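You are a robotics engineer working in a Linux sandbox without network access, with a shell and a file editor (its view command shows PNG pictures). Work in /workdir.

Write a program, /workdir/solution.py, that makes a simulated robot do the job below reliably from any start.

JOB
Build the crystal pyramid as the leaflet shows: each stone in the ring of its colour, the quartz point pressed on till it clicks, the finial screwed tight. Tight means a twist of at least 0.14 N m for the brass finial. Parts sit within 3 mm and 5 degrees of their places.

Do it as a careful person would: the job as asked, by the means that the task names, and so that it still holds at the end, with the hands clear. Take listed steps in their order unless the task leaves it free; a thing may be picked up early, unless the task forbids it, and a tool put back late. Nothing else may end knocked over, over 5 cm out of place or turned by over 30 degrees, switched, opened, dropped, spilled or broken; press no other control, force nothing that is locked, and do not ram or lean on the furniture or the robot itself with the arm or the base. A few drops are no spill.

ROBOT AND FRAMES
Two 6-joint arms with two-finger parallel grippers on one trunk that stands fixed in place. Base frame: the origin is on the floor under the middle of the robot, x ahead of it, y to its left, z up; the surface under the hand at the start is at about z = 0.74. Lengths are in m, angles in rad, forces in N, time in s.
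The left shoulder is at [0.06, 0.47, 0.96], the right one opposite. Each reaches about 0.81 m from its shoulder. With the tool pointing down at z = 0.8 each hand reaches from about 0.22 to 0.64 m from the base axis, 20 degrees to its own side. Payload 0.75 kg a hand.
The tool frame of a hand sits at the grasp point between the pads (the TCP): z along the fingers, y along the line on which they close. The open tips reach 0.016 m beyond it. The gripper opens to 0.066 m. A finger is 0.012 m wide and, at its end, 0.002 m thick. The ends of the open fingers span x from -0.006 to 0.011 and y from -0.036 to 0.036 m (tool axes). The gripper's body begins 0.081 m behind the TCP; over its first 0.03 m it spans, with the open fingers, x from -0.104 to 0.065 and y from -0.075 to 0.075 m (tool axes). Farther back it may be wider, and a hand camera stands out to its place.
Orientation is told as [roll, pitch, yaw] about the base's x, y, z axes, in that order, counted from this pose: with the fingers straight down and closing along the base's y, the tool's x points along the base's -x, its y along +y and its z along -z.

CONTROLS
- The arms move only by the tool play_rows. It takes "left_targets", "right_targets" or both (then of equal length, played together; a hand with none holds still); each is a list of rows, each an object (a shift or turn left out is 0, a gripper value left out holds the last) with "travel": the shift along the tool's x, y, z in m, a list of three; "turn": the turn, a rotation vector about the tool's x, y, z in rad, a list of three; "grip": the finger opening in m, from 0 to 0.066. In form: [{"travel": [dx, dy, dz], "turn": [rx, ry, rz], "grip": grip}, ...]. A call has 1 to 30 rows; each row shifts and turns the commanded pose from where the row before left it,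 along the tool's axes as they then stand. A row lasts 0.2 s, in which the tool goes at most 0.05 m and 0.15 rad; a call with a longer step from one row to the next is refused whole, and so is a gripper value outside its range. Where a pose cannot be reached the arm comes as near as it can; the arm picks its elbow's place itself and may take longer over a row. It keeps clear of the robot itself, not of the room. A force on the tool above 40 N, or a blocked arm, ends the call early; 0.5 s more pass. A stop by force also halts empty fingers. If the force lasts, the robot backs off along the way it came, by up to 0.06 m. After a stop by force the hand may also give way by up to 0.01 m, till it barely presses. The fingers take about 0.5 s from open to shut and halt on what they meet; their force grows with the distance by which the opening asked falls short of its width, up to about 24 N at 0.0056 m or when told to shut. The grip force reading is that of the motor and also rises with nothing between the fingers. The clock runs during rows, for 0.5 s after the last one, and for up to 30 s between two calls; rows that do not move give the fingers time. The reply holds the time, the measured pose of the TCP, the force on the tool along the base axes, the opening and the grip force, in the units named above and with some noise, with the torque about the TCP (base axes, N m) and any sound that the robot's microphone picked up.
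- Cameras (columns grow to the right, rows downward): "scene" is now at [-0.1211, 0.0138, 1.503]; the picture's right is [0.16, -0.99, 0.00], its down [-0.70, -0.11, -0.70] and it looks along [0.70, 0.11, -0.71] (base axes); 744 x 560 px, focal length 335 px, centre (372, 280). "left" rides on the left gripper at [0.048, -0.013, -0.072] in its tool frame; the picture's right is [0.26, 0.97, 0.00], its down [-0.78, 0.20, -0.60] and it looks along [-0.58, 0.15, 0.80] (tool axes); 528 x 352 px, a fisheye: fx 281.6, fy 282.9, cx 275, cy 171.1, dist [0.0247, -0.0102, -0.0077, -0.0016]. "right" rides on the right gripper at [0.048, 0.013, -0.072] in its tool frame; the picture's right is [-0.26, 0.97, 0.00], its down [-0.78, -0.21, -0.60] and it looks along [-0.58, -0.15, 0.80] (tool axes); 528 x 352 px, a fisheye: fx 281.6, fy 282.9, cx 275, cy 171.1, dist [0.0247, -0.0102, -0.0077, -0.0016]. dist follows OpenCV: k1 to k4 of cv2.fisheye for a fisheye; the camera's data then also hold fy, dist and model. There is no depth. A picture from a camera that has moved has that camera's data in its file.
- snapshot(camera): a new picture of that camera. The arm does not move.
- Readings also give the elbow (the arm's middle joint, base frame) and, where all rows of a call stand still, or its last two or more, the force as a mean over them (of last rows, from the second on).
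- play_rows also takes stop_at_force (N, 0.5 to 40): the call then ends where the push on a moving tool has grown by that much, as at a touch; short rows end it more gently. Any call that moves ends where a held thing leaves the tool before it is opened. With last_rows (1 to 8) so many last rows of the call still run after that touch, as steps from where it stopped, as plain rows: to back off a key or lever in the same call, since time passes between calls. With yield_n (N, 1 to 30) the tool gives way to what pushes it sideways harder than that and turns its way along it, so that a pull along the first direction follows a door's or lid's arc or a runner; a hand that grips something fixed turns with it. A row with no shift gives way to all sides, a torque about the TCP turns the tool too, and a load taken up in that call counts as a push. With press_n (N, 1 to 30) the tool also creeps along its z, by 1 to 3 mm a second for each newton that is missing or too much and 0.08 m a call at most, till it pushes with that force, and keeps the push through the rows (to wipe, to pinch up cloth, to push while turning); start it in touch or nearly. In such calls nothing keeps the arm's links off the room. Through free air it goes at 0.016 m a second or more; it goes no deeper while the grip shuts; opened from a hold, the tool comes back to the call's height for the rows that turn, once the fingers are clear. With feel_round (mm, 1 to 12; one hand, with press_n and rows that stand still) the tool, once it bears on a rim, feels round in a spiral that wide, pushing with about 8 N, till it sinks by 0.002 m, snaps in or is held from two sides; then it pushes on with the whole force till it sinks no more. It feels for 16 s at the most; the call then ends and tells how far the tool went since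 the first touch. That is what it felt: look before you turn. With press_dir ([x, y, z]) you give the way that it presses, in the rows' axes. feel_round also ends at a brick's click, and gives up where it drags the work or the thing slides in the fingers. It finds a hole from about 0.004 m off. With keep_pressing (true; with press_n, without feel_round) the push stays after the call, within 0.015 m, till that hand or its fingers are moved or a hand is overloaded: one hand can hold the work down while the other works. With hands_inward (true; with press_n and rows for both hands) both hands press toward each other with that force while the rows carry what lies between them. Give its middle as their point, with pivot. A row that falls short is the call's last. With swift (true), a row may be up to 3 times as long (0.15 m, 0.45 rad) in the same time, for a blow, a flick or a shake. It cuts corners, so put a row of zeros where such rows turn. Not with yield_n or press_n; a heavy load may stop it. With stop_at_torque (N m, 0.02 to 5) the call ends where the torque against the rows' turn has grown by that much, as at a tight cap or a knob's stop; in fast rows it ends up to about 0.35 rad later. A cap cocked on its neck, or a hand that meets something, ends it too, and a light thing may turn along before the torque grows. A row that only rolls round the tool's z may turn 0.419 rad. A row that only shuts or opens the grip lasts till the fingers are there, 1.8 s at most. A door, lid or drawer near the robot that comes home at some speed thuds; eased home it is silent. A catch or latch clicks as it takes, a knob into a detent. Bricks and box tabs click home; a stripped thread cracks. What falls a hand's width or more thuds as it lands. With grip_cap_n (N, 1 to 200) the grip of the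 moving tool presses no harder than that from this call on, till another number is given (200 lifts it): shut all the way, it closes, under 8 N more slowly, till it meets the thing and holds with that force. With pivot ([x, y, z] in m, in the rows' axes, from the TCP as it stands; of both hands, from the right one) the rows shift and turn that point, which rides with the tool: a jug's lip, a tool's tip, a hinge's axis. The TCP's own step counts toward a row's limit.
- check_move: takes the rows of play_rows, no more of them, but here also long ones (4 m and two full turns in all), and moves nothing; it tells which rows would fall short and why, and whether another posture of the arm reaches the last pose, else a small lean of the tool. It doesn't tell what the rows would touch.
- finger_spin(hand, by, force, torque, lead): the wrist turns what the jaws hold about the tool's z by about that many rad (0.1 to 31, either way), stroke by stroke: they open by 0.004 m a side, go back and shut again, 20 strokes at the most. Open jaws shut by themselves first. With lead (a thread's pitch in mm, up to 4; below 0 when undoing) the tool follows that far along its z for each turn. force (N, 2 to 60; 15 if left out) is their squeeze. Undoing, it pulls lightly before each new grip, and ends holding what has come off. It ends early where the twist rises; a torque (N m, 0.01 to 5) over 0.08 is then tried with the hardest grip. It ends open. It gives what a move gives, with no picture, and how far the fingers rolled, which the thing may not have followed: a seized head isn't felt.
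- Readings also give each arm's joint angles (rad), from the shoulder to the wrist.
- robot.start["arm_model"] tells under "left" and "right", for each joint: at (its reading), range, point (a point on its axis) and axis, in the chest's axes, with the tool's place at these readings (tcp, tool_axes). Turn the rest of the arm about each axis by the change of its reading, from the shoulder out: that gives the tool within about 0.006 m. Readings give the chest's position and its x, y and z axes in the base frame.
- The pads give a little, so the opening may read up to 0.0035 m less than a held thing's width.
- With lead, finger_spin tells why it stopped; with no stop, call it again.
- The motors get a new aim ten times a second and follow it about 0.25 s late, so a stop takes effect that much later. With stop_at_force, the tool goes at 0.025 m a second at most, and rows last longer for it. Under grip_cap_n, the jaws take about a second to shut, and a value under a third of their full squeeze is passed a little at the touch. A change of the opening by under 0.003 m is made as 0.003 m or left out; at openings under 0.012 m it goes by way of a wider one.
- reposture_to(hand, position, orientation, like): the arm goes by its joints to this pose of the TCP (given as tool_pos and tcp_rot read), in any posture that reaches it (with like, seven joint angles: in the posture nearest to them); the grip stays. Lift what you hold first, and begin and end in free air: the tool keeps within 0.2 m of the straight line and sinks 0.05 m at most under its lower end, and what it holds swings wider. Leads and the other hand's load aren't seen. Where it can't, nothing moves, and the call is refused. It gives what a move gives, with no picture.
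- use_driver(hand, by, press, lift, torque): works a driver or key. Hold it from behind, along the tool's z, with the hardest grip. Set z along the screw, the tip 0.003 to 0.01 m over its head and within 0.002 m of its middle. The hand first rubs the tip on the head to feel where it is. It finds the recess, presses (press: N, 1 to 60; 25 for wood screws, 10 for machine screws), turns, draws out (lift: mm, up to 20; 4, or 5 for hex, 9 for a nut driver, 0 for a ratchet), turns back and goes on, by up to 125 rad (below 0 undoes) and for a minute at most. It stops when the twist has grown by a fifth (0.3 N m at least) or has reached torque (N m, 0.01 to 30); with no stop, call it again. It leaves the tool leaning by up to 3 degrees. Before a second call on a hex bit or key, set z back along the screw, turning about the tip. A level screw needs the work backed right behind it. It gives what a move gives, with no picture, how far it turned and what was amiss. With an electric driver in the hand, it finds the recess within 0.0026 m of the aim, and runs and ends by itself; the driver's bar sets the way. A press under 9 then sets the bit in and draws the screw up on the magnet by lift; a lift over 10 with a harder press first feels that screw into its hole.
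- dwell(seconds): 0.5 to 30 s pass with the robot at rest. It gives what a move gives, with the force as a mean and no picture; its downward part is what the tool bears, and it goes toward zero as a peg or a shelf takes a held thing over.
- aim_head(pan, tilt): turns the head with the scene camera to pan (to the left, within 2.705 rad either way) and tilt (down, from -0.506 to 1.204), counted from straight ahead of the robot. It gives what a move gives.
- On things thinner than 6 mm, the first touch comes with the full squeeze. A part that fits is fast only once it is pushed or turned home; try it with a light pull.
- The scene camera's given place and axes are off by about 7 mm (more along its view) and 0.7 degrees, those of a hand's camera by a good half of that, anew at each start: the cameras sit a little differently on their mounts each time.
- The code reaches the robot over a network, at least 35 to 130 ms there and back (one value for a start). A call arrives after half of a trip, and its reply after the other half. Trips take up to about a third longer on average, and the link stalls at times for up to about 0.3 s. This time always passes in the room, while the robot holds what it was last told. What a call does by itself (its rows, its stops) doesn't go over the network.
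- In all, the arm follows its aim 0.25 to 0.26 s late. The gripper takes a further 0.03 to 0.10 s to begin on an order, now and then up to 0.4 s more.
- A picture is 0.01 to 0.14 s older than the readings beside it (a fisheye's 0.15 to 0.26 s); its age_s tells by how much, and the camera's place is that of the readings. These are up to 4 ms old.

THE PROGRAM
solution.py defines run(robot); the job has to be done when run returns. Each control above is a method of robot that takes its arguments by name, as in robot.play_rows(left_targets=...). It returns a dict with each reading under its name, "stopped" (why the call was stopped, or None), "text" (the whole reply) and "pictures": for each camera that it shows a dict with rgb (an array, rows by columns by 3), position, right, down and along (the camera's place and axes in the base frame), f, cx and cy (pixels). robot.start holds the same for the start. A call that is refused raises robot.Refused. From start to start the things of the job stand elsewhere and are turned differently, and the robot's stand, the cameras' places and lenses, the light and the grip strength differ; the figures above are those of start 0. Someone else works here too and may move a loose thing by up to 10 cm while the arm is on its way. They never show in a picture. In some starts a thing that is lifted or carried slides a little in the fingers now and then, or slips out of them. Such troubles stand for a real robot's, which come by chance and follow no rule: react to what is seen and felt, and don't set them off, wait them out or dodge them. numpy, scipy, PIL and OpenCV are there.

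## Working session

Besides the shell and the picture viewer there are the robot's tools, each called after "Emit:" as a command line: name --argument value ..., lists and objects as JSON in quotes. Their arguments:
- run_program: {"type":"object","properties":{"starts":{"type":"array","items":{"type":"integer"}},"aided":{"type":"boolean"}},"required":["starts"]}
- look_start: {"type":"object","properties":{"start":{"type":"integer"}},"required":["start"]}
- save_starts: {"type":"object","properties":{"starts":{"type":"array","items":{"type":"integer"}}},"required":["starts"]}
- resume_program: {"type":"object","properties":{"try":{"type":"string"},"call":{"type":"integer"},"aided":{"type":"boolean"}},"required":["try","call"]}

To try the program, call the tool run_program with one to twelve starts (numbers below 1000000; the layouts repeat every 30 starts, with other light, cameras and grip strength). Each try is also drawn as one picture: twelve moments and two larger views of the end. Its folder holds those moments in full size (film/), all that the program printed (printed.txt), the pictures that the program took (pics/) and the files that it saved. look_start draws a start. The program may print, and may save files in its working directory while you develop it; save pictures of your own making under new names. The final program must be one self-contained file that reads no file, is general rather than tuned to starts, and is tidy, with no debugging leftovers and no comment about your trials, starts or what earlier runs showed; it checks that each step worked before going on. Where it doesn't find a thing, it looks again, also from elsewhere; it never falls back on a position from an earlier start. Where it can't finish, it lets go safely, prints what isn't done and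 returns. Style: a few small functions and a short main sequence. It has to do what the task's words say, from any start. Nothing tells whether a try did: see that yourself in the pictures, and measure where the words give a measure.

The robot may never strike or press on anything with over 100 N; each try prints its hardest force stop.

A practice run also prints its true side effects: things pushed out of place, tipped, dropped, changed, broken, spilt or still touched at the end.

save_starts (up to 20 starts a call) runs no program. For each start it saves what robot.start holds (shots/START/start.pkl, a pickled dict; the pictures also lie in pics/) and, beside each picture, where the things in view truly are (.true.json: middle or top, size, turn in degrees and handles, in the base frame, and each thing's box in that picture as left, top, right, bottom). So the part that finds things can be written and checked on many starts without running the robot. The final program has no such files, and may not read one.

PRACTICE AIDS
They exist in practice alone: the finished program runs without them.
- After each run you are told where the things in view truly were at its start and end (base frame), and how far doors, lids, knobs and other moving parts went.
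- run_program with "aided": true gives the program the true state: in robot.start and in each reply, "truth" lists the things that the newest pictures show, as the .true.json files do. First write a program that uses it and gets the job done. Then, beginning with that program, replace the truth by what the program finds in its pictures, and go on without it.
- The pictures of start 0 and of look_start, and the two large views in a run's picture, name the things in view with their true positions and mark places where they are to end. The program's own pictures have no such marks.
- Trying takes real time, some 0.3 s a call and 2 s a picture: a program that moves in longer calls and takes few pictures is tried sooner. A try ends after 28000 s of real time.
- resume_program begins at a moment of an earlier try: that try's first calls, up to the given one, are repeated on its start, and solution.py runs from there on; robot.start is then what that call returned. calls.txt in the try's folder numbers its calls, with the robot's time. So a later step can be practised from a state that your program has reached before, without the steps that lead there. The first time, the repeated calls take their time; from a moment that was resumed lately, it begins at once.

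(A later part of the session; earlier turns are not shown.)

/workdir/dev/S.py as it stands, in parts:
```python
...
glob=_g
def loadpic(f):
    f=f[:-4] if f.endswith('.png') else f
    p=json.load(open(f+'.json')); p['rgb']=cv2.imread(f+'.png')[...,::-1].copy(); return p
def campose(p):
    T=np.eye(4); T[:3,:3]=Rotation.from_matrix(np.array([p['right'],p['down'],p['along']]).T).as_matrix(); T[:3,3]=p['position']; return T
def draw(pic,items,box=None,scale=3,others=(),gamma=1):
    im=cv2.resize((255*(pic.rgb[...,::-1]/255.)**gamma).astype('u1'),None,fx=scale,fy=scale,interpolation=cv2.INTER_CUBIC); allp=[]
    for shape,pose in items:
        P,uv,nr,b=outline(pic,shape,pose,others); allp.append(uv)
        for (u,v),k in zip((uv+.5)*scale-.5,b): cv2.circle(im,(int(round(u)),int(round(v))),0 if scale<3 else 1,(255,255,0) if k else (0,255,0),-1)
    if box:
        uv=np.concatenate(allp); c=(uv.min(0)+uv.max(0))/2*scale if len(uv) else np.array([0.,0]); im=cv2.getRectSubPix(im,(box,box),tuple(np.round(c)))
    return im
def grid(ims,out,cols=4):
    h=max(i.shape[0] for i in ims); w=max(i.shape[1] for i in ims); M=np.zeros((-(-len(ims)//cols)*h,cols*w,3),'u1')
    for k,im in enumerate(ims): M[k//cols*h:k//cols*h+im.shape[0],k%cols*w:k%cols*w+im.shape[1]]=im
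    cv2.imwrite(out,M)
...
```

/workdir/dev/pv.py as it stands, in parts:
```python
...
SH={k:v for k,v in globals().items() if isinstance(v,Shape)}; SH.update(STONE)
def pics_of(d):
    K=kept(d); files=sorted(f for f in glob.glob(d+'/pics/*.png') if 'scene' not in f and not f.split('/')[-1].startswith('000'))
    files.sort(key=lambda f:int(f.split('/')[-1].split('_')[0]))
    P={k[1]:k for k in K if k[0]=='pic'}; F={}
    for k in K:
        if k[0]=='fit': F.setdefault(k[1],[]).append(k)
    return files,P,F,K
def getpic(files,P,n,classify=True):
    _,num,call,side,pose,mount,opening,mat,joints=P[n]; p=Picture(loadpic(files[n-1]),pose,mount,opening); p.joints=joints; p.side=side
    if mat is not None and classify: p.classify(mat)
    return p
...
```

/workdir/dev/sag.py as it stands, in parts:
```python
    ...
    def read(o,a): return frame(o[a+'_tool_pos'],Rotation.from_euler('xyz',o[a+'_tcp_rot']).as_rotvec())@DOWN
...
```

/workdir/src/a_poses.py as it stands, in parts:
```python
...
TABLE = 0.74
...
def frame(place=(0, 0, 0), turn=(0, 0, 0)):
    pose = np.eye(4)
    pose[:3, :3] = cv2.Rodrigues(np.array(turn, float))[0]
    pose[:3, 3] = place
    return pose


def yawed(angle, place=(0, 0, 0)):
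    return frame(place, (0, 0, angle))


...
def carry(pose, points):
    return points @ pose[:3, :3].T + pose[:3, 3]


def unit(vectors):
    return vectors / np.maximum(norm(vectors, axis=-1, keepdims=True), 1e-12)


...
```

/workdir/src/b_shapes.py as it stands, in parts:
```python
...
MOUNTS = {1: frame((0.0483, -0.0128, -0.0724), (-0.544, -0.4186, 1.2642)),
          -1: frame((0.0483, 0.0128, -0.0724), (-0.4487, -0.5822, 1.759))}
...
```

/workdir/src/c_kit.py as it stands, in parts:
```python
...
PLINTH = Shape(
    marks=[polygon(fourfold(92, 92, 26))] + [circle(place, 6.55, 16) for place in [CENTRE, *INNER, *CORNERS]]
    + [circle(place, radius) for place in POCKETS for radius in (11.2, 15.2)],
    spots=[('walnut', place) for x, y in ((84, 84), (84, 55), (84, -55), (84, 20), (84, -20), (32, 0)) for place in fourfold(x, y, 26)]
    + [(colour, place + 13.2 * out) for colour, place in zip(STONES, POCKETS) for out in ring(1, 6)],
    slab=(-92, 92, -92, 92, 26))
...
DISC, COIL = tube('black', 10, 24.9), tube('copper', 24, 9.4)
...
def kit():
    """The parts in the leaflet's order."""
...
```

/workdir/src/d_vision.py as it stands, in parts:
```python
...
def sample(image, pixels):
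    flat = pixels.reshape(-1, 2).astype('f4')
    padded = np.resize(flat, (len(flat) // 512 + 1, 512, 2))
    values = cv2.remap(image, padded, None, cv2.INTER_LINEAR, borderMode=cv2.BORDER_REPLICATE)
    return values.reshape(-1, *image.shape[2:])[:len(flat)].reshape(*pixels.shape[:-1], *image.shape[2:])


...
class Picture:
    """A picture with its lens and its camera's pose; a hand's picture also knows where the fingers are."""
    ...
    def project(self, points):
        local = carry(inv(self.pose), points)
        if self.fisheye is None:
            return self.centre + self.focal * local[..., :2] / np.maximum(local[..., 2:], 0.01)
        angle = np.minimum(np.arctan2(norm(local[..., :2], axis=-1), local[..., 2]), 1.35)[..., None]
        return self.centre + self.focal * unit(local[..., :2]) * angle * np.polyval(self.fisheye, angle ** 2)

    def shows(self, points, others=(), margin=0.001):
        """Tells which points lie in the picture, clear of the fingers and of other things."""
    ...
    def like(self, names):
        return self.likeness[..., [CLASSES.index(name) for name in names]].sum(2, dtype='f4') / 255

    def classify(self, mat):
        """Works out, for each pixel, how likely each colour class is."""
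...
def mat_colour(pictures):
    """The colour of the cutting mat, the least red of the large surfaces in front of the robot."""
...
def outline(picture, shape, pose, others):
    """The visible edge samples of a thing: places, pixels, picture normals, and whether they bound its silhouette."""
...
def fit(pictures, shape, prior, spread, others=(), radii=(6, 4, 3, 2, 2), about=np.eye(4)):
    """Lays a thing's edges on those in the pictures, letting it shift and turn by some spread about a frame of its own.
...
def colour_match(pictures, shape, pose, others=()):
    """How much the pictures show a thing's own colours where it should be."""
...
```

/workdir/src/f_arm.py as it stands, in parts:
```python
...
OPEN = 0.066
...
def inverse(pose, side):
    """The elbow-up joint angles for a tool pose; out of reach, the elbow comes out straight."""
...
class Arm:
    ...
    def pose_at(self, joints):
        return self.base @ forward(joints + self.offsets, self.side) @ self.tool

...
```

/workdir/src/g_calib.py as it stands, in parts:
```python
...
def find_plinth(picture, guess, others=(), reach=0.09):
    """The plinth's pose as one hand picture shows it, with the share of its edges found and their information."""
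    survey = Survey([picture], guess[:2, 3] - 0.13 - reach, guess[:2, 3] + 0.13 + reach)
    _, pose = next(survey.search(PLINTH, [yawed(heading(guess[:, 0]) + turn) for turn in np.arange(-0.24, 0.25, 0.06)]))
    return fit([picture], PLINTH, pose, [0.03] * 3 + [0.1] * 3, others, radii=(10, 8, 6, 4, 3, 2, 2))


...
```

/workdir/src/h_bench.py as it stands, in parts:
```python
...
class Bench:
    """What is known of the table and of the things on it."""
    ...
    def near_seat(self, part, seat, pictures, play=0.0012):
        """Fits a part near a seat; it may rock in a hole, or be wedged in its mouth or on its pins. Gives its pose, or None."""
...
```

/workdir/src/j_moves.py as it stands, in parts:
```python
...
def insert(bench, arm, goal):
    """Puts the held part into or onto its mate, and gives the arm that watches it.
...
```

View /tmp/v.png

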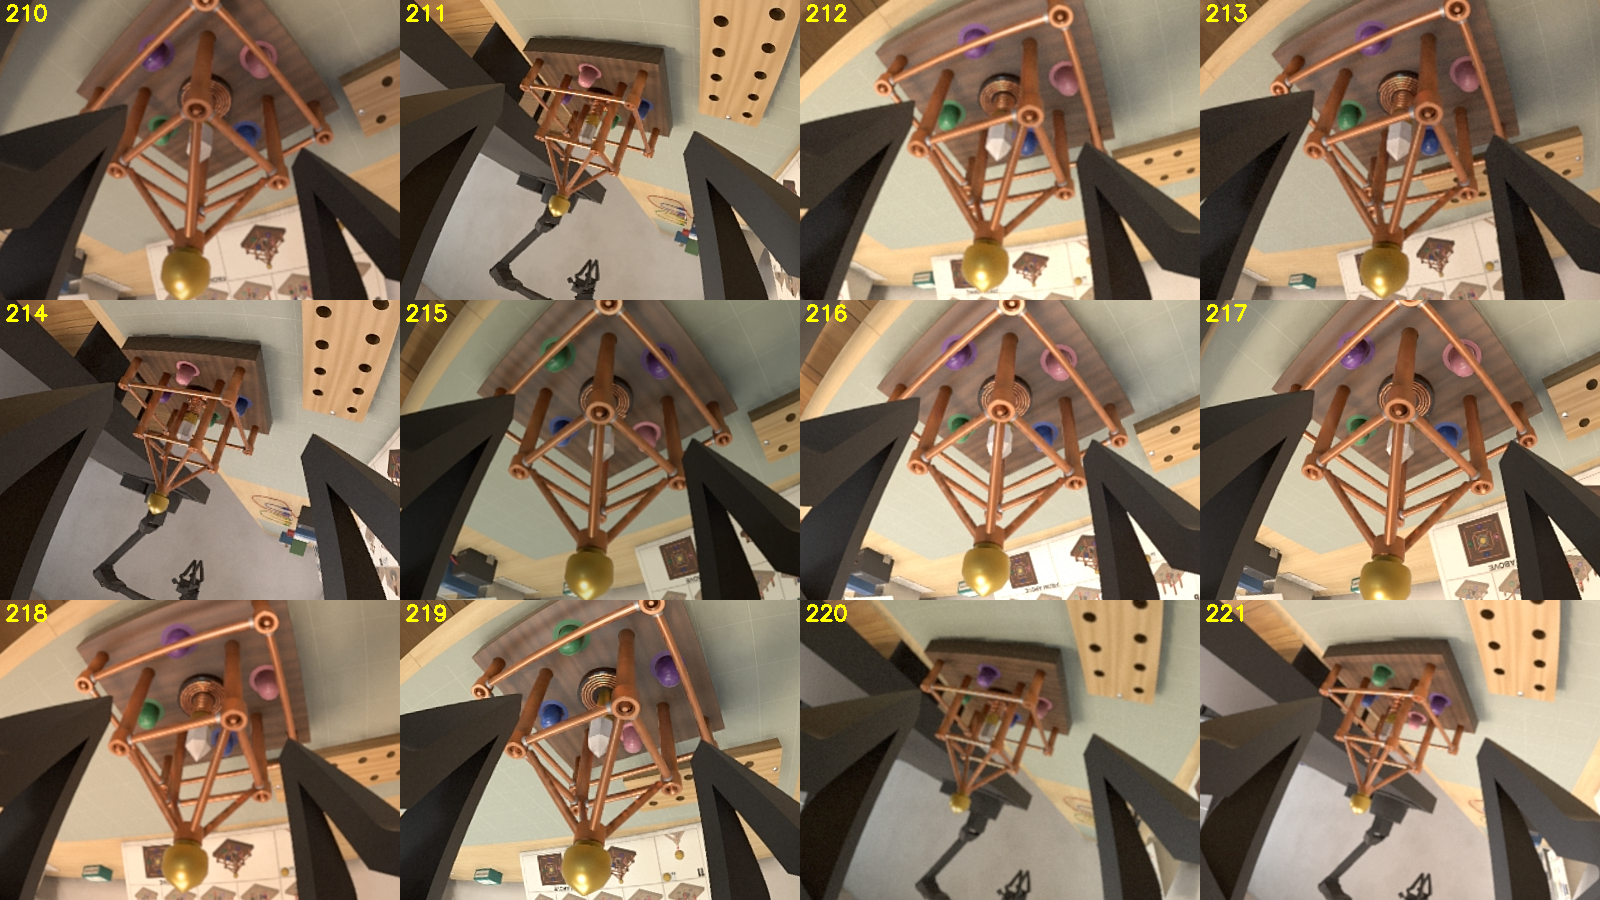

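```bash
cd /workdir; python3 - <<'E'
import sys; sys.path.insert(0,'dev')
from S import *
D='runs/025_start219/pics/'
ims=[cv2.putText(cv2.imread(D+n+'.png'),n,(5,18),0,0.6,(0,255,255),2) for n in '151_left 158_left 169_left 190_left 192_left 194_left 198_left 200_left 202_left'.split()]
grid(ims,'/tmp/v.png',3)
E
sed -n 1,235p src/d_vision.py
```

```text
# ---------------------------------------------------------------------------------------------- pictures

# Colour classes against the mat: mean and spread of log(red / blue), log(red * blue / green ** 2) and log(brightness).
PALETTE = [
    ('mat', 0.00, 0.00, -0.03, 0.04, 0.025, 0.14), ('mat', 0.05, 0.00, -0.45, 0.07, 0.035, 0.25),
    ('wood', 0.34, -0.03, 0.15, 0.05, 0.03, 0.10), ('wood', 0.49, -0.03, -0.15, 0.09, 0.035, 0.18),
    ('walnut', 0.44, 0.15, -0.52, 0.10, 0.04, 0.14), ('walnut', 0.40, 0.12, -1.10, 0.15, 0.06, 0.35),
    ('black', 0.00, 0.10, -1.40, 0.16, 0.08, 0.45),
    ('white', -0.02, 0.12, 0.05, 0.06, 0.03, 0.25), ('white', -0.12, 0.15, -0.60, 0.07, 0.035, 0.22),
    ('white', 0.12, 0.10, -0.42, 0.06, 0.03, 0.20),
    ('copper', 0.50, 0.12, -0.10, 0.16, 0.05, 0.20), ('copper', 0.76, 0.16, -0.41, 0.11, 0.04, 0.20),
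    ('copper', 1.00, 0.11, -0.62, 0.16, 0.06, 0.25),
    ('brass', 0.64, -0.29, 0.00, 0.18, 0.10, 0.22), ('brass', 1.12, -0.53, -0.42, 0.18, 0.08, 0.22),
    ('blue', -0.88, 0.39, -1.08, 0.18, 0.06, 0.32), ('blue', -0.59, 0.48, -0.62, 0.16, 0.07, 0.18),
    ('pink', 0.25, 0.56, -0.10, 0.07, 0.09, 0.28), ('purple', -0.22, 0.98, -0.60, 0.09, 0.14, 0.30),
    ('green', -0.13, -0.58, -0.40, 0.10, 0.12, 0.15), ('green', -0.27, -0.88, -0.92, 0.09, 0.12, 0.28),
]
# From afar, thin copper and the wound disc blend into other browns.
BLENDS = {'copper': ('copper', 'walnut'), 'black': ('black', 'copper', 'walnut')}
CLASSES = list(dict.fromkeys(row[0] for row in PALETTE))


def sample(image, pixels):
    flat = pixels.reshape(-1, 2).astype('f4')
    padded = np.resize(flat, (len(flat) // 512 + 1, 512, 2))
    values = cv2.remap(image, padded, None, cv2.INTER_LINEAR, borderMode=cv2.BORDER_REPLICATE)
    return values.reshape(-1, *image.shape[2:])[:len(flat)].reshape(*pixels.shape[:-1], *image.shape[2:])


def in_sight(eye, points, others, margin=0.001):
    """Tells which points no other thing hides from an eye."""
    seen, rays = np.ones(len(points), bool), points - eye - 0.002 * unit(points - eye)
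    for thing in others:
        seen[seen] = ~thing.shape.hides(carry(inv(thing.pose), eye), rays[seen] @ thing.pose[:3, :3], margin)
    return seen


class Picture:
    """A picture with its lens and its camera's pose; a hand's picture also knows where the fingers are."""

    def __init__(self, data, pose, mount=None, opening=0.0):
        self.rgb, self.pose, self.mount = data['rgb'], pose, mount
        self.focal = np.array([data['f'], data.get('fy', data['f'])])
        self.centre = np.array([data['cx'], data['cy']])
        self.fisheye = np.r_[np.array(data['dist'])[::-1], 1] if mount is not None else None
        self.circle = 1.02 * data['f'] if mount is not None else np.inf
        self.fingers = hand_blocks(opening)[:4] if mount is not None else []
        self.light = cv2.GaussianBlur((self.rgb.astype('f4') / 128) ** 2.2, (0, 0), 0.7)
        self.likeness = None

    def project(self, points):
        local = carry(inv(self.pose), points)
        if self.fisheye is None:
            return self.centre + self.focal * local[..., :2] / np.maximum(local[..., 2:], 0.01)
        angle = np.minimum(np.arctan2(norm(local[..., :2], axis=-1), local[..., 2]), 1.35)[..., None]
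        return self.centre + self.focal * unit(local[..., :2]) * angle * np.polyval(self.fisheye, angle ** 2)

    def shows(self, points, others=(), margin=0.001):
        """Tells which points lie in the picture, clear of the fingers and of other things."""
        pixels, eye = self.project(points), self.pose[:3, 3]
        seen = (pixels > 4).all(1) & (pixels < np.array(self.rgb.shape[1::-1]) - 5).all(1) & (norm(pixels - self.centre, axis=1) < self.circle)
        if self.fingers:
            to_tool = self.mount @ inv(self.pose)
            seen[seen] = ~meets_blocks(self.fingers, self.mount[:3, 3], (points[seen] - eye) @ to_tool[:3, :3].T, margin)
        seen[seen] = in_sight(eye, points[seen], others, margin)
        return seen

    def clear_pixels(self):
        """The pixels that lie inside the lens's circle and clear of the fingers, as ones."""
        height, width = self.rgb.shape[:2]
        if self.fisheye is None:
            return np.ones((height, width), 'f4')
        spots = (np.mgrid[1.5:width:4, 1.5:height:4].T.reshape(-1, 2) - self.centre) / self.focal
        angles = np.linspace(0, 1.35, 50)
        angle = np.interp(norm(spots, axis=1), angles * np.polyval(self.fisheye, angles ** 2), angles)[:, None]
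        clear = self.shows(carry(self.pose, 0.2 * np.c_[unit(spots) * np.sin(angle), np.cos(angle)]), margin=0.002)
        return cv2.resize(clear.reshape(-1, len(np.arange(1.5, width, 4))).astype('f4'), (width, height))

    def free_pixels(self, known):
        """The pixels that neither the fingers nor the points of known things hide, as ones."""
        free = self.clear_pixels()
        if len(known):
            sizes = 0.005 * self.focal[0] / norm(known - self.pose[:3, 3], axis=1)
            for (u, v), size in zip(self.project(known).round().astype(int).tolist(), np.ceil(sizes).astype(int).tolist()):
                cv2.circle(free, (u, v), size, 0, -1)
        return free

    def silhouette(self, points):
        """Tells which pixels a convex thing with these points covers."""
        hull = cv2.convexHull(np.round(8 * self.project(points)).astype('i4'))
        return cv2.fillConvexPoly(np.zeros(self.rgb.shape[:2], 'u1'), hull, 1, shift=3) > 0

    def like(self, names):
        return self.likeness[..., [CLASSES.index(name) for name in names]].sum(2, dtype='f4') / 255

    def classify(self, mat):
        """Works out, for each pixel, how likely each colour class is."""
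        logs = np.log((cv2.GaussianBlur(self.rgb.astype('f4'), (0, 0), 0.6) + 6) / (mat + 6)).astype('f4')
        traits = logs @ np.array([[1, 1, 0.5], [0, -2, 0.5], [-1, 1, 0]], 'f4')
        odds = np.zeros((*logs.shape[:2], len(CLASSES)), 'f4')
        for name, *numbers in PALETTE:
            mean, spread = np.array(numbers, 'f4').reshape(2, 3)
            odds[..., CLASSES.index(name)] += (1 + (((traits - mean) / spread) ** 2).sum(2) / 8) ** -5.5 / spread.prod() ** 0.5
        self.likeness = (255 * odds / (odds.sum(2, keepdims=True) + 1e-3)).astype('u1')


def mat_colour(pictures):
    """The colour of the cutting mat, the least red of the large surfaces in front of the robot."""
    points = slab_points(0.33, 0.55, -0.3, 0.4, TABLE)
    colours = np.concatenate([sample(picture.rgb, picture.project(points[picture.shows(points)])) for picture in pictures]) + 6.0
    colours = colours[colours[:, 1] > 0.6 * np.median(colours[:, 1])]
    redness = np.log(colours[:, 0] / colours[:, 1])
    return np.median(colours[np.abs(redness - np.percentile(redness, 15)) < 0.035], 0) - 6


def outline(picture, shape, pose, others):
    """The visible edge samples of a thing: places, pixels, picture normals, and whether they bound its silhouette."""
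    eye = carry(inv(pose), picture.pose[:3, 3])
    edges = np.concatenate([shape.rims, *(side_edges(solid, eye) for solid in shape.solids)])
    step = unit(np.cross(edges[:, :3] - eye, edges[:, 3:]))
    hit = [meets_solids(shape.solids, eye, 3 * (edges[:, :3] + sign * 1e-4 * step - eye)) for sign in (1, -1)]
    edges[hit[0], 3:] *= -1
    marks = shape.marks[~meets_solids(shape.solids, eye, 0.99 * (shape.marks[:, :3] - eye))]
    edges = np.r_[edges[hit[0] != hit[1]], marks]
    bounds = np.arange(len(edges)) < len(edges) - len(marks)
    points = carry(pose, edges[:, :3])
    seen = picture.shows(points, others)
    points, pixels = points[seen], picture.project(points[seen])
    along = unit(picture.project(points + 1e-4 * unit(edges[seen, 3:]) @ pose[:3, :3].T) - pixels)
    return points, pixels, np.c_[-along[:, 1], along[:, 0]], bounds[seen]


def find_edges(picture, pixels, normals, radius, favour=1.0):
    """Looks along each normal for the best step in colour; gives its distance in pixels and its contrast."""
    steps = np.arange(-radius - 1, radius + 1.01, 0.5)
    line = sample(picture.light, pixels[:, None] + normals[:, None] * steps[:, None])
    slope = norm(line[:, 2:] - line[:, :-2], axis=2)
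    contrast = slope / (norm(line[:, 1:-1], axis=2) + 0.15)
    steps, rows = steps[1:-1], np.arange(len(pixels))
    peak = np.pad((slope[:, 1:-1] >= slope[:, 2:]) & (slope[:, 1:-1] >= slope[:, :-2]), ((0, 0), (1, 1)))
    merit = peak * np.minimum(contrast, 0.3) * favour * np.exp(-0.5 * (steps / radius) ** 2)
    best = merit.argmax(1).clip(1, len(steps) - 2)
    a, b, c = (slope[rows, best + k] for k in (-1, 0, 1))
    return steps[best] + 0.25 * (a - c) / np.minimum(a - 2 * b + c, -1e-9), (peak * contrast)[rows, best]


def colour_steps(picture, shape, pixels, normals, bounds, radius):
    """Along each normal, how much each place looks like the step from the thing's colours to others."""
    own = picture.like(set(shape.colours))
    steps = np.arange(-radius - 2.5, radius + 2.51, 0.5)
    line = sample(own, pixels[:, None] + normals[:, None] * steps[:, None])
    return np.where(bounds[:, None], 0.2 + line[:, :-8] * (1 - line[:, 8:]), 1)


def edge_equations(picture, shape, pose, others, radius):
    """For each edge sample: how it moves with the pose and with a blur of the outline, its miss, and its contrast."""
    points, pixels, normals, bounds = outline(picture, shape, pose, others)
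    favour = colour_steps(picture, shape, pixels, normals, bounds, radius) if shape.colours else 1.0
    shift = np.stack([((picture.project(points + 1e-6 * axis) - pixels) * normals).sum(1) / 1e-6 for axis in pose[:3, :3].T], 1)
    return np.column_stack([shift, np.cross(carry(inv(pose), points), shift), bounds, *find_edges(picture, pixels, normals, radius, favour)])


def fit(pictures, shape, prior, spread, others=(), radii=(6, 4, 3, 2, 2), about=np.eye(4)):
    """Lays a thing's edges on those in the pictures, letting it shift and turn by some spread about a frame of its own.

    Gives the pose, the share of its edges that were found, and the information matrix of the pictures.
    """
    back = about[:3, :3].T
    scaled = np.block([[back, back @ np.cross(about[:3, 3], np.eye(3))], [0 * back, back]]) / np.array(spread)[:, None]
    pose, stiffness = prior, block_diag(scaled.T @ scaled, 4)
    for radius in radii:
        rows = np.concatenate([edge_equations(picture, shape, pose, others, radius) for picture in pictures])
        slopes, misses, clear = rows[:, :7], rows[:, 7], rows[:, 8] > 0.06
        change, rough, strayed = np.zeros(7), 0.00015 * norm(slopes[:, :3], axis=1), np.r_[screw(inv(prior) @ pose), 0]
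        noise = np.hypot(0.25 * radius, rough)
        for scale in (4, 2, 1, 1, 1):
            weights = clear / (1 + ((misses - slopes @ change) / (scale * noise)) ** 2) ** 2 / (2 * noise) ** 2
            information = slopes.T @ (slopes * weights[:, None])
            change = np.linalg.solve(information + stiffness, slopes.T @ (weights * misses) - stiffness @ strayed)
        pose = pose @ frame(change[:3], change[3:6])
    found = clear & (np.abs(misses - slopes @ change) < np.hypot(0.9, 3 * rough))
    return pose, found.sum() / (len(found) + 8), information[:6, :6]


def support(pictures, shape, pose, others):
    """How much of a thing's outline the pictures bear out, less half of what they do not, in stretches of six pixels."""
    total = 0
    for picture in pictures:
        _, pixels, normals, bounds = outline(picture, shape, pose, others)
        misses, contrasts = find_edges(picture, pixels, normals, 2, colour_steps(picture, shape, pixels, normals, bounds, 2))
        found = (contrasts > 0.06) & (np.abs(misses) < 1.5)
        total += len(np.unique(pixels[found] // 6, axis=0)) - len(np.unique(pixels[~found] // 6, axis=0)) / 2
    return total


def challenge(favourite, margin, pictures, shape, starts, spread, others, pivot):
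    """Fits a thing from other starts, about a pivot. Gives the best of these fits if it beats the favourite by a margin, else that."""
    rivals = [fit(pictures, shape, start, spread, others, (18, 12, 8, 6, 4, 3, 2, 2), inv(start) @ pivot) for start in starts]
    least_match = 0.8 * colour_match(pictures, shape, favourite[0], others)
    return max([favourite] + [rival for rival in rivals if rival[1] > 0.5 and colour_match(pictures, shape, rival[0], others) >= least_match],
               key=lambda result: support(pictures, shape, result[0], others) + margin * (result is favourite))


def finial_misfits(picture, middle, axes, others):
    """For each of some directions of the finial's axis, how badly it explains the bulges of its outline."""
    eye, around, slants = picture.pose[:3, 3], ring(1, 60), np.radians(range(-50, 51, 2))[:, None]
    view = axes_of(np.r_[eye, middle])
    rim = middle + 0.0145 * around @ view
    pixels, spokes = picture.project(rim), picture.project(rim) - picture.project(middle)
    scales = norm(spokes, axis=1) / 0.0145
    radius = int(0.005 * scales.mean())
    favour = colour_steps(picture, FINIAL, pixels, unit(spokes), np.ones(len(rim), bool), radius) ** 2
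    misses, contrasts = find_edges(picture, pixels, unit(spokes), radius, favour)
    profile = np.concatenate(np.linspace(FINIAL_PROFILE[:-1], FINIAL_PROFILE[1:], 40, axis=1))
    rays = (around @ view)[:, None] * np.cos(slants) + view[2] * np.sin(slants)
    reach = np.interp(rays @ axes.T, unit(profile)[:, 0], norm(profile, axis=1))
    bulges = (reach * np.cos(slants) / (1 + reach * np.sin(slants) / norm(middle - eye))).max(1)
    seen = (contrasts > 0.06) & picture.shows(rim, others, 0.002)
    errors, shifts = ((0.0145 + misses / scales)[:, None] - bulges)[seen] / 0.0008, (around + (0, 0, 1))[seen]
    for _ in range(8):
        errors -= shifts @ np.linalg.pinv(shifts) @ errors.clip(-1, 1)
    return np.log1p(errors ** 2).sum(0)


def colour_match(pictures, shape, pose, others=()):
    """How much the pictures show a thing's own colours where it should be."""
    total, count = 0.0, 0.5
    for picture, colour in itertools.product(pictures, sorted({colour for colour, _ in shape.spots})):
        spots, eye = np.array([place for own, place in shape.spots if own == colour]), carry(inv(pose), picture.pose[:3, 3])
        points = carry(pose, spots[~meets_solids(shape.solids[np.array(shape.colours, str) != colour], eye, spots - eye)])
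        likeness = sample(picture.like(BLENDS.get(colour, (colour,))), picture.project(points[picture.shows(points, others)]))
        total, count = total + likeness.sum(), count + len(likeness)
    return total / count
```

View /tmp/v.png

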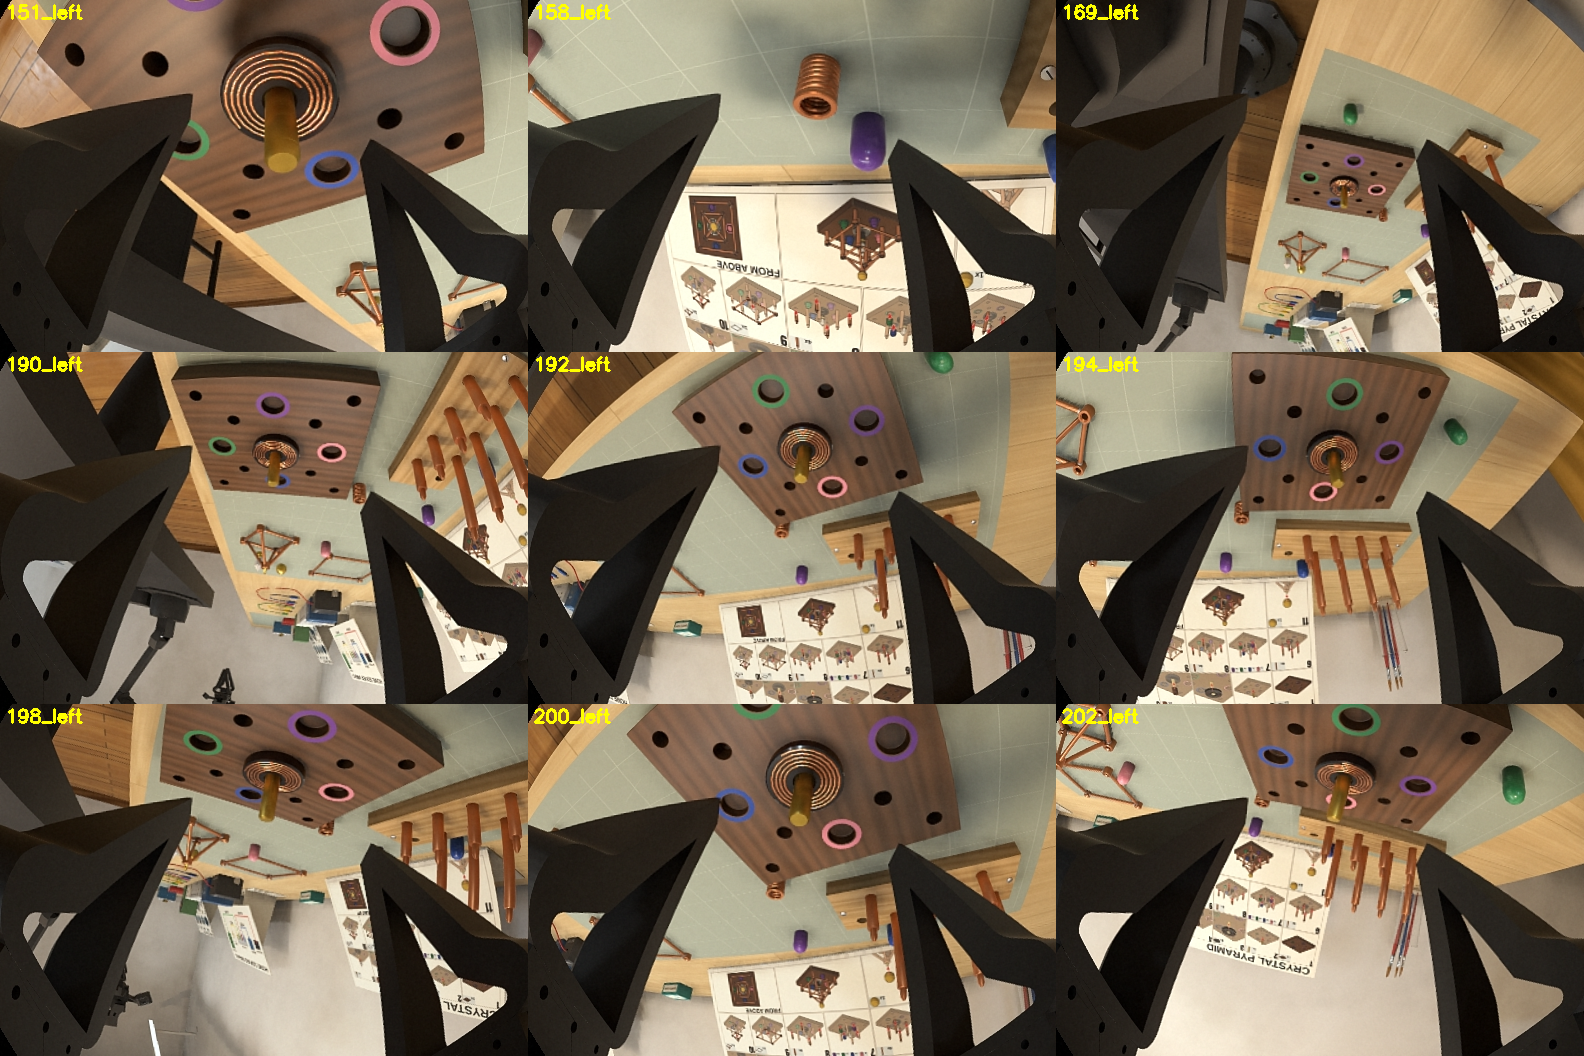

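```bash
cd /workdir; cat dev/pv.py | head -40; cat dev/seat_eval.py | head -60; nproc; ls -d runs/02[04]_* runs/019_* | wc -l; grep -n "keep\|def " dev/trace.py 2>/dev/null | head -40; ls dev
```

```text
"""pv.py run numbers... : draws traced fits on the hand pictures"""
import sys; sys.path.insert(0,'/workdir/dev')
from S import *
SH={k:v for k,v in globals().items() if isinstance(v,Shape)}; SH.update(STONE)
def pics_of(d):
    K=kept(d); files=sorted(f for f in glob.glob(d+'/pics/*.png') if 'scene' not in f and not f.split('/')[-1].startswith('000'))
    files.sort(key=lambda f:int(f.split('/')[-1].split('_')[0]))
    P={k[1]:k for k in K if k[0]=='pic'}; F={}
    for k in K:
        if k[0]=='fit': F.setdefault(k[1],[]).append(k)
    return files,P,F,K
def getpic(files,P,n,classify=True):
    _,num,call,side,pose,mount,opening,mat,joints=P[n]; p=Picture(loadpic(files[n-1]),pose,mount,opening); p.joints=joints; p.side=side
    if mat is not None and classify: p.classify(mat)
    return p
if __name__=='__main__':
    d='/workdir/runs/'+sys.argv[1]; files,P,F,K=pics_of(d); ims=[]; opts=dict(a.split('=') for a in sys.argv[2:] if '=' in a)
    sc=float(opts.get('s',1.5)); box=int(opts.get('box',0))
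    for n in [int(a) for a in sys.argv[2:] if '=' not in a]:
        p=getpic(files,P,n,False); last={}
        for f in F.get(n,[]):
            if f[2] not in last or f[5]>last[f[2]][5]-0.02: last[f[2]]=f
            p.pose=f[6]
        items=[(SH[k],f[4]) for k,f in last.items() if not(box and k=='PLINTH' and len(last)>1)]
        im=draw(p,[] if 'raw' in opts and not box else items,box or None,sc,gamma=float(opts.get('g',0.8))); cv2.putText(im,str(n),(5,18),0,0.6,(0,255,255),2); ims.append(im)
    grid(ims,'/tmp/v.png',int(opts.get('c',2)))
import sys; sys.path.insert(0,'/workdir/dev')
from pv import *
import types
def cases(pattern):
    for d in sorted(glob.glob('/workdir/runs/'+pattern)):
        files,P,F,K=pics_of(d); groups=[]
        for k in K:
            if k[0]=='fit' and abs(k[8][0]-0.0012)<1e-9:
                if groups and groups[-1][0][4] is not None and np.array_equal(groups[-1][0][4],k[4]): groups[-1].append(k)
                else: groups.append([k])
        cache={}
        for g in groups:
            pics=[]
            for k in g:
                if k[1] not in cache: cache[k[1]]=getpic(files,P,k[1])
                p=cache[k[1]]; p.pose=k[6]; pics.append(p)
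            k=g[0]; others=[types.SimpleNamespace(shape=SH[n],pose=T) for n,T in k[7] if n]
            yield d.split('start')[1],k[1],k[2],k[3],pics,others,k[5]
if __name__=='__main__':
    for s,n,name,seat,pics,others,q0 in cases(sys.argv[1]):
        shape=SH[name]; about=frame((0,0,TABLE+0.018-seat[2,3])); out=[]
        for radii in ((8,6,4,3,2,2),(16,12,8,6,4,3,2,2)):
            pose,q,info=fit(pics,shape,seat,[0.0012,0.0012,0.001,0.025,0.025,0.03],others,radii,about)
            mid=shape.skin.mean(0); off=(carry(pose,mid)-carry(seat,mid))*1e3; rot=screw(inv(seat)@pose)[3:]
            out.append('q%.2f c%.2f d%.1f z%.1f t%.1f y%.1f'%(q,colour_match(pics,shape,pose,others),norm(off[:2]),off[2],np.degrees(norm(rot[:2])),np.degrees(rot[2])))
        cnt=sum(len(outline(p,shape,pose,others)[0]) for p in pics)
        print(s,n,name,len(pics),'n%d'%cnt,'q0 %.2f |'%q0,' | '.join(out),flush=True)
2
25
7:def note(*a):
9:def keep(*a):
10:    with open('keep.pkl', 'ab') as f: _pk.dump(a, f)
12:    def __init__(s, robot):
15:    def _put(s, name, kw, o):
18:    def __getattr__(s, name):
19:        def call(**kw):
29:def _short(x):
35:def _wrap(name):
37:    def g(*a, **k):
53:def fit(pictures, shape, pose, spread, others=(), *a, **k):
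56:        for p in pictures: keep('fit', getattr(p, 'number', 0), _NAMES[id(shape)], pose, r[0], r[1], p.pose, [(_NAMES.get(id(o.shape)), o.pose) for o in others], spread)
59:def _pic(s):
60:    p = _picture(s); _D['pic'] += 1; p.number = _D['pic']; keep('pic', p.number, _D['n'], s.side, p.pose, s.mount, s.opening, s.mat, s.joints); return p
61:def _z(s): return (s.load.pose[2, 3] - TABLE) * 1e3 if s.load else ((s.pose @ PAD)[2, 3] - TABLE) * 1e3
62:def _pl(s, goal, step=0.02, **k):
64:    keep('plumb', _D['n'], s.side, goal, s.pose, step, k, r)
67:def _pressing(name):
69:    def g(s, *a, **k):
74:def _gr(s, o, *a, **k):
78:def _bi(s, robot): _binit(s, robot); _D['bench'] = s
79:def _se(s, thing, *a, **k):
82:def _sb(s, thing, *a, **k):
85:def _ins(s, part, *a):
89:def _ns(s, part, seat, pictures, *a):
94:def solve_offsets(arms, sightings, plinths):
98:def _plan_note(name):
100:    def g(s, *a, **k):
104:def _state():
110:def _checkpoint(name):
112:    def g(*a, **k): keep('state', _D['n'], name, _short(a[-1]), _state()); return f(*a, **k)
116:def run(robot):
119:    keep('state', _D['n'], 'end', '', _state()); note('END cpu', _tm.process_time())
S.py
ba.pkl
ba_finger.py
ba_plinth.py
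base0.py
base1.py
build.py
cal10.pkl
dims.py
dry.py
ds10.py
ds7.py
ends.py
entered.py
exp2.py
exp3.py
fin1.py
fin2.py
fin3.py
fin4.py
fin5.py
fin6.py
fin7.py
finger.pkl
found10.pkl
held.py
held_eval.py
hole.py
ins.py
kin.py
land.py
lay.pkl
lay10.pkl
lay22.pkl
lay30.pkl
logwrap.py
look1.py
look2.py
look3.py
look4.py
m.sh
mont.py
n.sh
ov.py
plot.py
pv.py
qcol.py
replay.py
replay2.py
restore.py
resume.py
rivals.py
roam_test.py
roof1.py
roof2.py
rv.py
sag.py
seat_eval.py
seatv.py
sil.py
sil2.py
sil3.py
sil4.py
sil5.py
sil6.py
slips.py
st1.py
stone_set.py
sub.py
ties.py
top.py
trace.py
traits.pkl
truth.py
views.py
vis0.py
wr.py
x_bear.py
x_fin.py
x_probe.py
x_screw.py
x_stock.py
x_tie.py
```

```bash
cd /workdir; cat > dev/absent.py <<'E'
import sys; sys.path.insert(0,'/workdir/dev')
from pv import *
import types
KIT=kit(); NS=types.SimpleNamespace
def cases(pattern):
    for d in sorted(glob.glob('/workdir/runs/'+pattern)):
        files,P,F,K=pics_of(d); seen=set()
        for k in K:
            if k[0]=='fit' and abs(k[8][0]-0.0012)<1e-9 and k[1] and k[5]>0.5:
                others=[NS(shape=SH[n],pose=T) for n,T in k[7] if n]; plinth=[o.pose for o in others if o.shape is PLINTH][0]
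                i=[j for j,p in enumerate(KIT) if p.shape is SH[k[2]] and norm((plinth@p.seat-k[3])[:3,3])<0.004]
                if not i or i[0] in seen or i[0]>16: continue
                i=i[0]; seen.add(i); p=getpic(files,P,k[1]); p.pose=k[6]
                yield d.split('start')[1],k[1],i,[p],plinth,others,k[4]
def measure(part,seat,pics,others):
    b=NS(things=lambda *a:others,roof=KIT[-2]); spread=[0.0012,0.0012,0.001 if part.fast else 0.004,0.024,0.024,0.04]; hole=frame((0,0,0.018-part.seat[2,3]))
    pose,q,_=max([fit(pics,part.shape,seat,spread,others,r+(8,6,4,3,2,2),hole) for r in ((),(18,12))],key=lambda r:r[1])
    verdict=Bench.near_seat(b,part,seat,pics) is not None
    n=sum(len(outline(p,part.shape,pose,others)[0]) for p in pics)
    return verdict,q,colour_match(pics,part.shape,pose,others),n
if __name__=='__main__':
    out=[]
    for s,n,i,pics,plinth,others,pose in cases(sys.argv[1]):
        a=measure(KIT[i],plinth@KIT[i].seat,pics,others)
        c=measure(KIT[i+1],plinth@KIT[i+1].seat,pics,others+[NS(shape=KIT[i].shape,pose=pose)])
        print(s,n,'present',i,'%d %.2f %.2f %d'%a,'absent',i+1,'%d %.2f %.2f %d'%c,flush=True)
E
(OMP_NUM_THREADS=1 timeout 240 python3 dev/absent.py '020_*' > /tmp/a20.txt 2>&1 &) ; OMP_NUM_THREADS=1 timeout 240 python3 dev/absent.py '019_*' > /tmp/a19.txt 2>&1; wc -l /tmp/a19.txt /tmp/a20.txt; python3 - <<'E'
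import numpy as np
R=[l.split() for f in ('/tmp/a19.txt','/tmp/a20.txt') for l in open(f) if 'present' in l]
for i in range(18):
    p=np.array([r[4:8] for r in R if int(r[3])==i],float).reshape(-1,4); a=np.array([r[10:14] for r in R if int(r[9])==i],float).reshape(-1,4)
    f=lambda x:'n%2d yes%2d q %.2f-%.2f c %.2f-%.2f'%(len(x),x[:,0].sum(),x[:,1].min(),x[:,1].max(),x[:,2].min(),x[:,2].max()) if len(x) else '-'
    print(i,'present',f(p),'| absent',f(a))
E
```

```text
  171 /tmp/a19.txt
  172 /tmp/a20.txt
  343 total
0 present n21 yes21 q 0.54-0.84 c 0.90-0.91 | absent -
1 present n22 yes22 q 0.72-0.92 c 0.88-0.95 | absent n21 yes 0 q 0.00-0.15 c 0.83-0.95
2 present n21 yes21 q 0.64-0.80 c 0.83-0.94 | absent n22 yes 7 q 0.27-0.64 c 0.07-0.63
3 present n20 yes20 q 0.62-0.84 c 0.79-0.94 | absent n21 yes 0 q 0.29-0.87 c 0.00-0.25
4 present n20 yes20 q 0.62-0.88 c 0.87-0.95 | absent n20 yes 0 q 0.00-0.51 c 0.00-0.87
5 present n20 yes20 q 0.71-0.88 c 0.94-0.95 | absent n20 yes 0 q 0.00-0.38 c 0.00-0.85
6 present n20 yes20 q 0.56-0.87 c 0.91-0.95 | absent n20 yes 2 q 0.00-0.43 c 0.00-0.81
7 present n20 yes20 q 0.65-0.90 c 0.93-0.95 | absent n20 yes 0 q 0.00-0.38 c 0.00-0.90
8 present n20 yes20 q 0.62-0.90 c 0.93-0.97 | absent n20 yes 0 q 0.43-0.61 c 0.16-0.27
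9 present n20 yes20 q 0.62-0.88 c 0.85-0.97 | absent n20 yes 0 q 0.00-0.47 c 0.00-0.48
10 present n20 yes19 q 0.50-0.89 c 0.83-0.97 | absent n20 yes 0 q 0.00-0.30 c 0.00-0.36
11 present n20 yes20 q 0.68-0.90 c 0.91-0.97 | absent n20 yes 0 q 0.00-0.41 c 0.00-0.30
12 present n20 yes20 q 0.61-0.87 c 0.91-0.92 | absent n20 yes 0 q 0.00-0.12 c 0.00-0.01
13 present n20 yes20 q 0.66-0.85 c 0.92-0.92 | absent n20 yes 0 q 0.00-0.16 c 0.00-0.65
14 present n20 yes20 q 0.65-0.88 c 0.82-0.92 | absent n20 yes 0 q 0.00-0.15 c 0.00-0.17
15 present n20 yes20 q 0.58-0.87 c 0.79-0.92 | absent n20 yes 0 q 0.00-0.18 c 0.00-0.20
16 present n19 yes19 q 0.61-0.77 c 0.94-0.98 | absent n20 yes 0 q 0.15-0.40 c 0.26-0.74
17 present - | absent n19 yes 0 q 0.15-0.35 c 0.22-0.50
```

```bash
cd /workdir; cat > dev/absent2.py <<'E'
import sys; sys.path.insert(0,'/workdir/dev')
from absent import *
def brass(pics,seat):
    pts=carry(seat,np.array([(0,0,z) for z in np.arange(0.004,0.017,0.002)]))
    return np.mean(np.concatenate([sample(p.like(['brass']),p.project(pts[p.shows(pts)])) for p in pics]))
def line(pics,plinth,others):
    seat=plinth@KIT[2].seat; return '%d q%.2f c%.2f n%d'%measure(KIT[2],seat,pics,others)+' b%.2f'%brass(pics,seat)
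if sys.argv[1]=='219':
    D='/workdir/runs/025_start219/pics/'; true=yawed(np.radians(-175),(0.3765,0.219,TABLE)); ps=[]
    mat=None
    for n in '190 192 194 198 200 202 151'.split():
        d=loadpic(D+n+'_left'); p=Picture(d,campose(d),MOUNTS[1],OPEN); ps.append(p)
    mat=mat_colour(ps[:3])
    for p in ps:
        p.classify(mat); pose,q,_=find_plinth(p,true,[]); p.pose=true@inv(pose)@p.pose; print('%.2f'%q,end=' ')
    others=[NS(shape=PLINTH,pose=true)]+[NS(shape=k.shape,pose=true@k.seat) for k in KIT[:2]]
    print(); print('219 seat looks',line(ps[3:6],true,others)); print('219 plinth looks',line(ps[:3],true,others))
    for p in ps: print(line([p],true,others))
else:
    for s,n,i,pics,plinth,others,pose in cases(sys.argv[1]):
        if i==1: print(s,'absent ',line(pics,plinth,others+[NS(shape=DISC,pose=pose)]),flush=True)
        if i==2: print(s,'present',line(pics,plinth,others),flush=True)
E
export OMP_NUM_THREADS=1; (timeout 200 python3 dev/absent2.py '01[78]_*' > /tmp/b1.txt 2>&1 &) ; python3 dev/absent2.py 219 2>&1 | tail -12; timeout 200 python3 dev/absent2.py '0[12][90]_*' > /tmp/b2.txt 2>&1; sleep 5; cat /tmp/b1.txt /tmp/b2.txt | python3 -c "
import sys,numpy as np
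R=[l.split() for l in sys.stdin if 'sent' in l]
for w in ('present','absent'):
    x=np.array([[float(r[2]),float(r[3][1:]),float(r[4][1:]),float(r[6][1:])] for r in R if r[1]==w]); print(w,len(x),'yes',x[:,0].sum())
    for k,n in ((1,'q'),(2,'c'),(3,'brass')): s=np.sort(x[:,k]); print('  ',n,s[:5],s[-5:])
"
```

```text
0.40 0.27 0.29 0.35 0.28 0.30 0.21 
219 seat looks 0 q0.23 c0.57 n165 b0.00
219 plinth looks 0 q0.34 c0.74 n177 b0.00
0 q0.39 c0.86 n59 b0.00
0 q0.33 c0.81 n53 b0.00
0 q0.28 c0.42 n59 b0.00
0 q0.22 c0.73 n59 b0.00
0 q0.24 c0.72 n59 b0.00
0 q0.08 c0.21 n42 b0.00
0 q0.18 c0.44 n58 b0.00
present 46 yes 45.0
   q [0.52 0.6  0.64 0.65 0.65] [0.78 0.79 0.79 0.8  0.8 ]
   c [0.16 0.74 0.77 0.83 0.84] [0.94 0.94 0.94 0.94 0.94]
   brass [0. 0. 0. 0. 0.] [1. 1. 1. 1. 1.]
absent 47 yes 17.0
   q [0.27 0.27 0.27 0.33 0.35] [0.66 0.66 0.67 0.74 0.75]
   c [0.07 0.14 0.29 0.32 0.33] [0.56 0.58 0.59 0.63 0.73]
   brass [0.73 0.75 0.78 0.85 0.86] [1. 1. 1. 1. 1.]
```

```bash
cd /workdir; python3 - <<'E'
s=open('dev/absent2.py').read()
a=s.index('def brass'); b=s.index('def line')
s=s[:a]+'''def brass(pics,seat):
    shares=[0]
    for p in pics:
        pts=carry(seat,np.outer(np.linspace(0.004,0.016,7),(0,0,1)))+0.005*unit((p.pose-seat)[:3,3]*(1,1,0))
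        shares+=list(sample(p.like(['brass']),p.project(pts[p.shows(pts)])))
    return np.mean(shares)
'''+s[b:]
a=s.index("    D='/workdir/runs/025"); b=s.index("    others=[NS(shape=PLINTH")
s=s[:a]+'''    src=open('/workdir/dev/replay2.py').read(); src=src[:src.index('try: fit_parts')].replace('023_start202','025_start219'); exec(src)
    arm=b.arms[0]; ps=[]; true=b.plinth.pose
    for n in '190 192 194 198 200 202 151'.split():
        d=loadpic(D+'/pics/'+n+'_left'); j=inverse(campose(d)@inv(nominal[1]),1); p=Picture(d,arm.pose_at(j)@arm.lens,arm.mount,OPEN); p.classify(arm.mat); ps.append(p)
    pickle.dump((ps,true),open('/tmp/p219.pkl','wb')) if 0 else None
'''+s[b:]
open('dev/absent2.py','w').write(s)
E
export OMP_NUM_THREADS=1; (timeout 200 python3 dev/absent2.py '01[78]_*' > /tmp/b1.txt 2>&1 &) ; python3 dev/absent2.py 219 2>&1 | tail -10 | cut -c1-200; timeout 200 python3 dev/absent2.py '0[12][90]_*' > /tmp/b2.txt 2>&1; sleep 5; cat /tmp/b1.txt /tmp/b2.txt | python3 -c "
import sys,numpy as np
R=[l.split() for l in sys.stdin if 'sent' in l]
for w in ('present','absent'):
    x=np.array([[float(r[2]),float(r[3][1:]),float(r[4][1:]),float(r[6][1:])] for r in R if r[1]==w]); print(w,len(x),'yes',x[:,0].sum())
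    for k,n in ((1,'q'),(2,'c'),(3,'brass')): s=np.sort(x[:,k]); print('  ',n,s[:5],s[-5:])
"; grep -h "present 0" /tmp/b1.txt /tmp/b2.txt
```

```text
219 seat looks 1 q0.58 c0.44 n145 b0.94
219 plinth looks 0 q0.46 c0.49 n136 b0.94
0 q0.42 c0.39 n59 b0.86
1 q0.60 c0.57 n59 b0.87
1 q0.52 c0.56 n59 b0.87
1 q0.55 c0.41 n50 b0.87
1 q0.59 c0.42 n57 b0.85
0 q0.57 c0.35 n59 b0.87
0 q0.38 c0.38 n56 b0.80
present 46 yes 45.0
   q [0.52 0.6  0.64 0.65 0.65] [0.78 0.79 0.79 0.8  0.8 ]
   c [0.16 0.74 0.77 0.83 0.84] [0.94 0.94 0.94 0.94 0.94]
   brass [0. 0. 0. 0. 0.] [0.42 0.47 0.61 0.69 0.75]
absent 47 yes 17.0
   q [0.27 0.27 0.27 0.33 0.35] [0.66 0.66 0.67 0.74 0.75]
   c [0.07 0.14 0.29 0.32 0.33] [0.56 0.58 0.59 0.63 0.73]
   brass [0.57 0.66 0.69 0.7  0.71] [0.87 0.87 0.87 0.87 0.87]
131 present 0 q0.75 c0.16 n60 b0.61
```

```bash
cd /workdir; cat /tmp/b1.txt /tmp/b2.txt | awk '$2=="present" && (substr($7,2)+0>0.3 || substr($5,2)+0<0.8) || $2=="absent" && (substr($5,2)+0>0.57 || substr($7,2)+0<0.7)'; cat > /tmp/v1.py <<'E'
import sys; sys.path.insert(0,'/workdir/dev')
from absent import *
L=[l.split() for f in ('/tmp/b1.txt','/tmp/b2.txt') for l in open(f) if 'sent' in l]
want={(r[0],2 if r[1]=='present' else 1) for r in L if (r[1]=='present' and (float(r[6][1:])>0.3 or float(r[4][1:])<0.8)) or (r[1]=='absent' and (float(r[4][1:])>0.6 or float(r[6][1:])<0.68))}
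ims=[]
for st in sorted({w[0] for w in want}):
    for s,n,i,pics,plinth,others,pose in cases('0[12][7890]_start'+st):
        if (s,i) in want:
            im=draw(pics[0],[(COIL,plinth@KIT[2].seat)],300,3); ims.append(cv2.putText(im,'%s %s'%(s,'present' if i==2 else 'absent'),(5,18),0,0.6,(0,255,255),2))
        if i>2: break
grid(ims,'/tmp/v.png',5)
E
timeout 200 python3 /tmp/v1.py
```

```text
128 absent  1 q0.66 c0.58 n59 b0.81
131 present 0 q0.75 c0.16 n60 b0.61
132 present 1 q0.73 c0.77 n58 b0.00
135 present 1 q0.73 c0.74 n56 b0.00
137 present 1 q0.80 c0.93 n61 b0.75
127 present 1 q0.67 c0.92 n58 b0.47
139 absent  1 q0.66 c0.73 n54 b0.82
127 present 1 q0.76 c0.92 n59 b0.42
159 absent  1 q0.59 c0.59 n59 b0.57
170 absent  1 q0.51 c0.51 n60 b0.69
188 absent  1 q0.64 c0.40 n59 b0.66
191 present 1 q0.74 c0.93 n61 b0.69
195 absent  0 q0.27 c0.63 n58 b0.87
```

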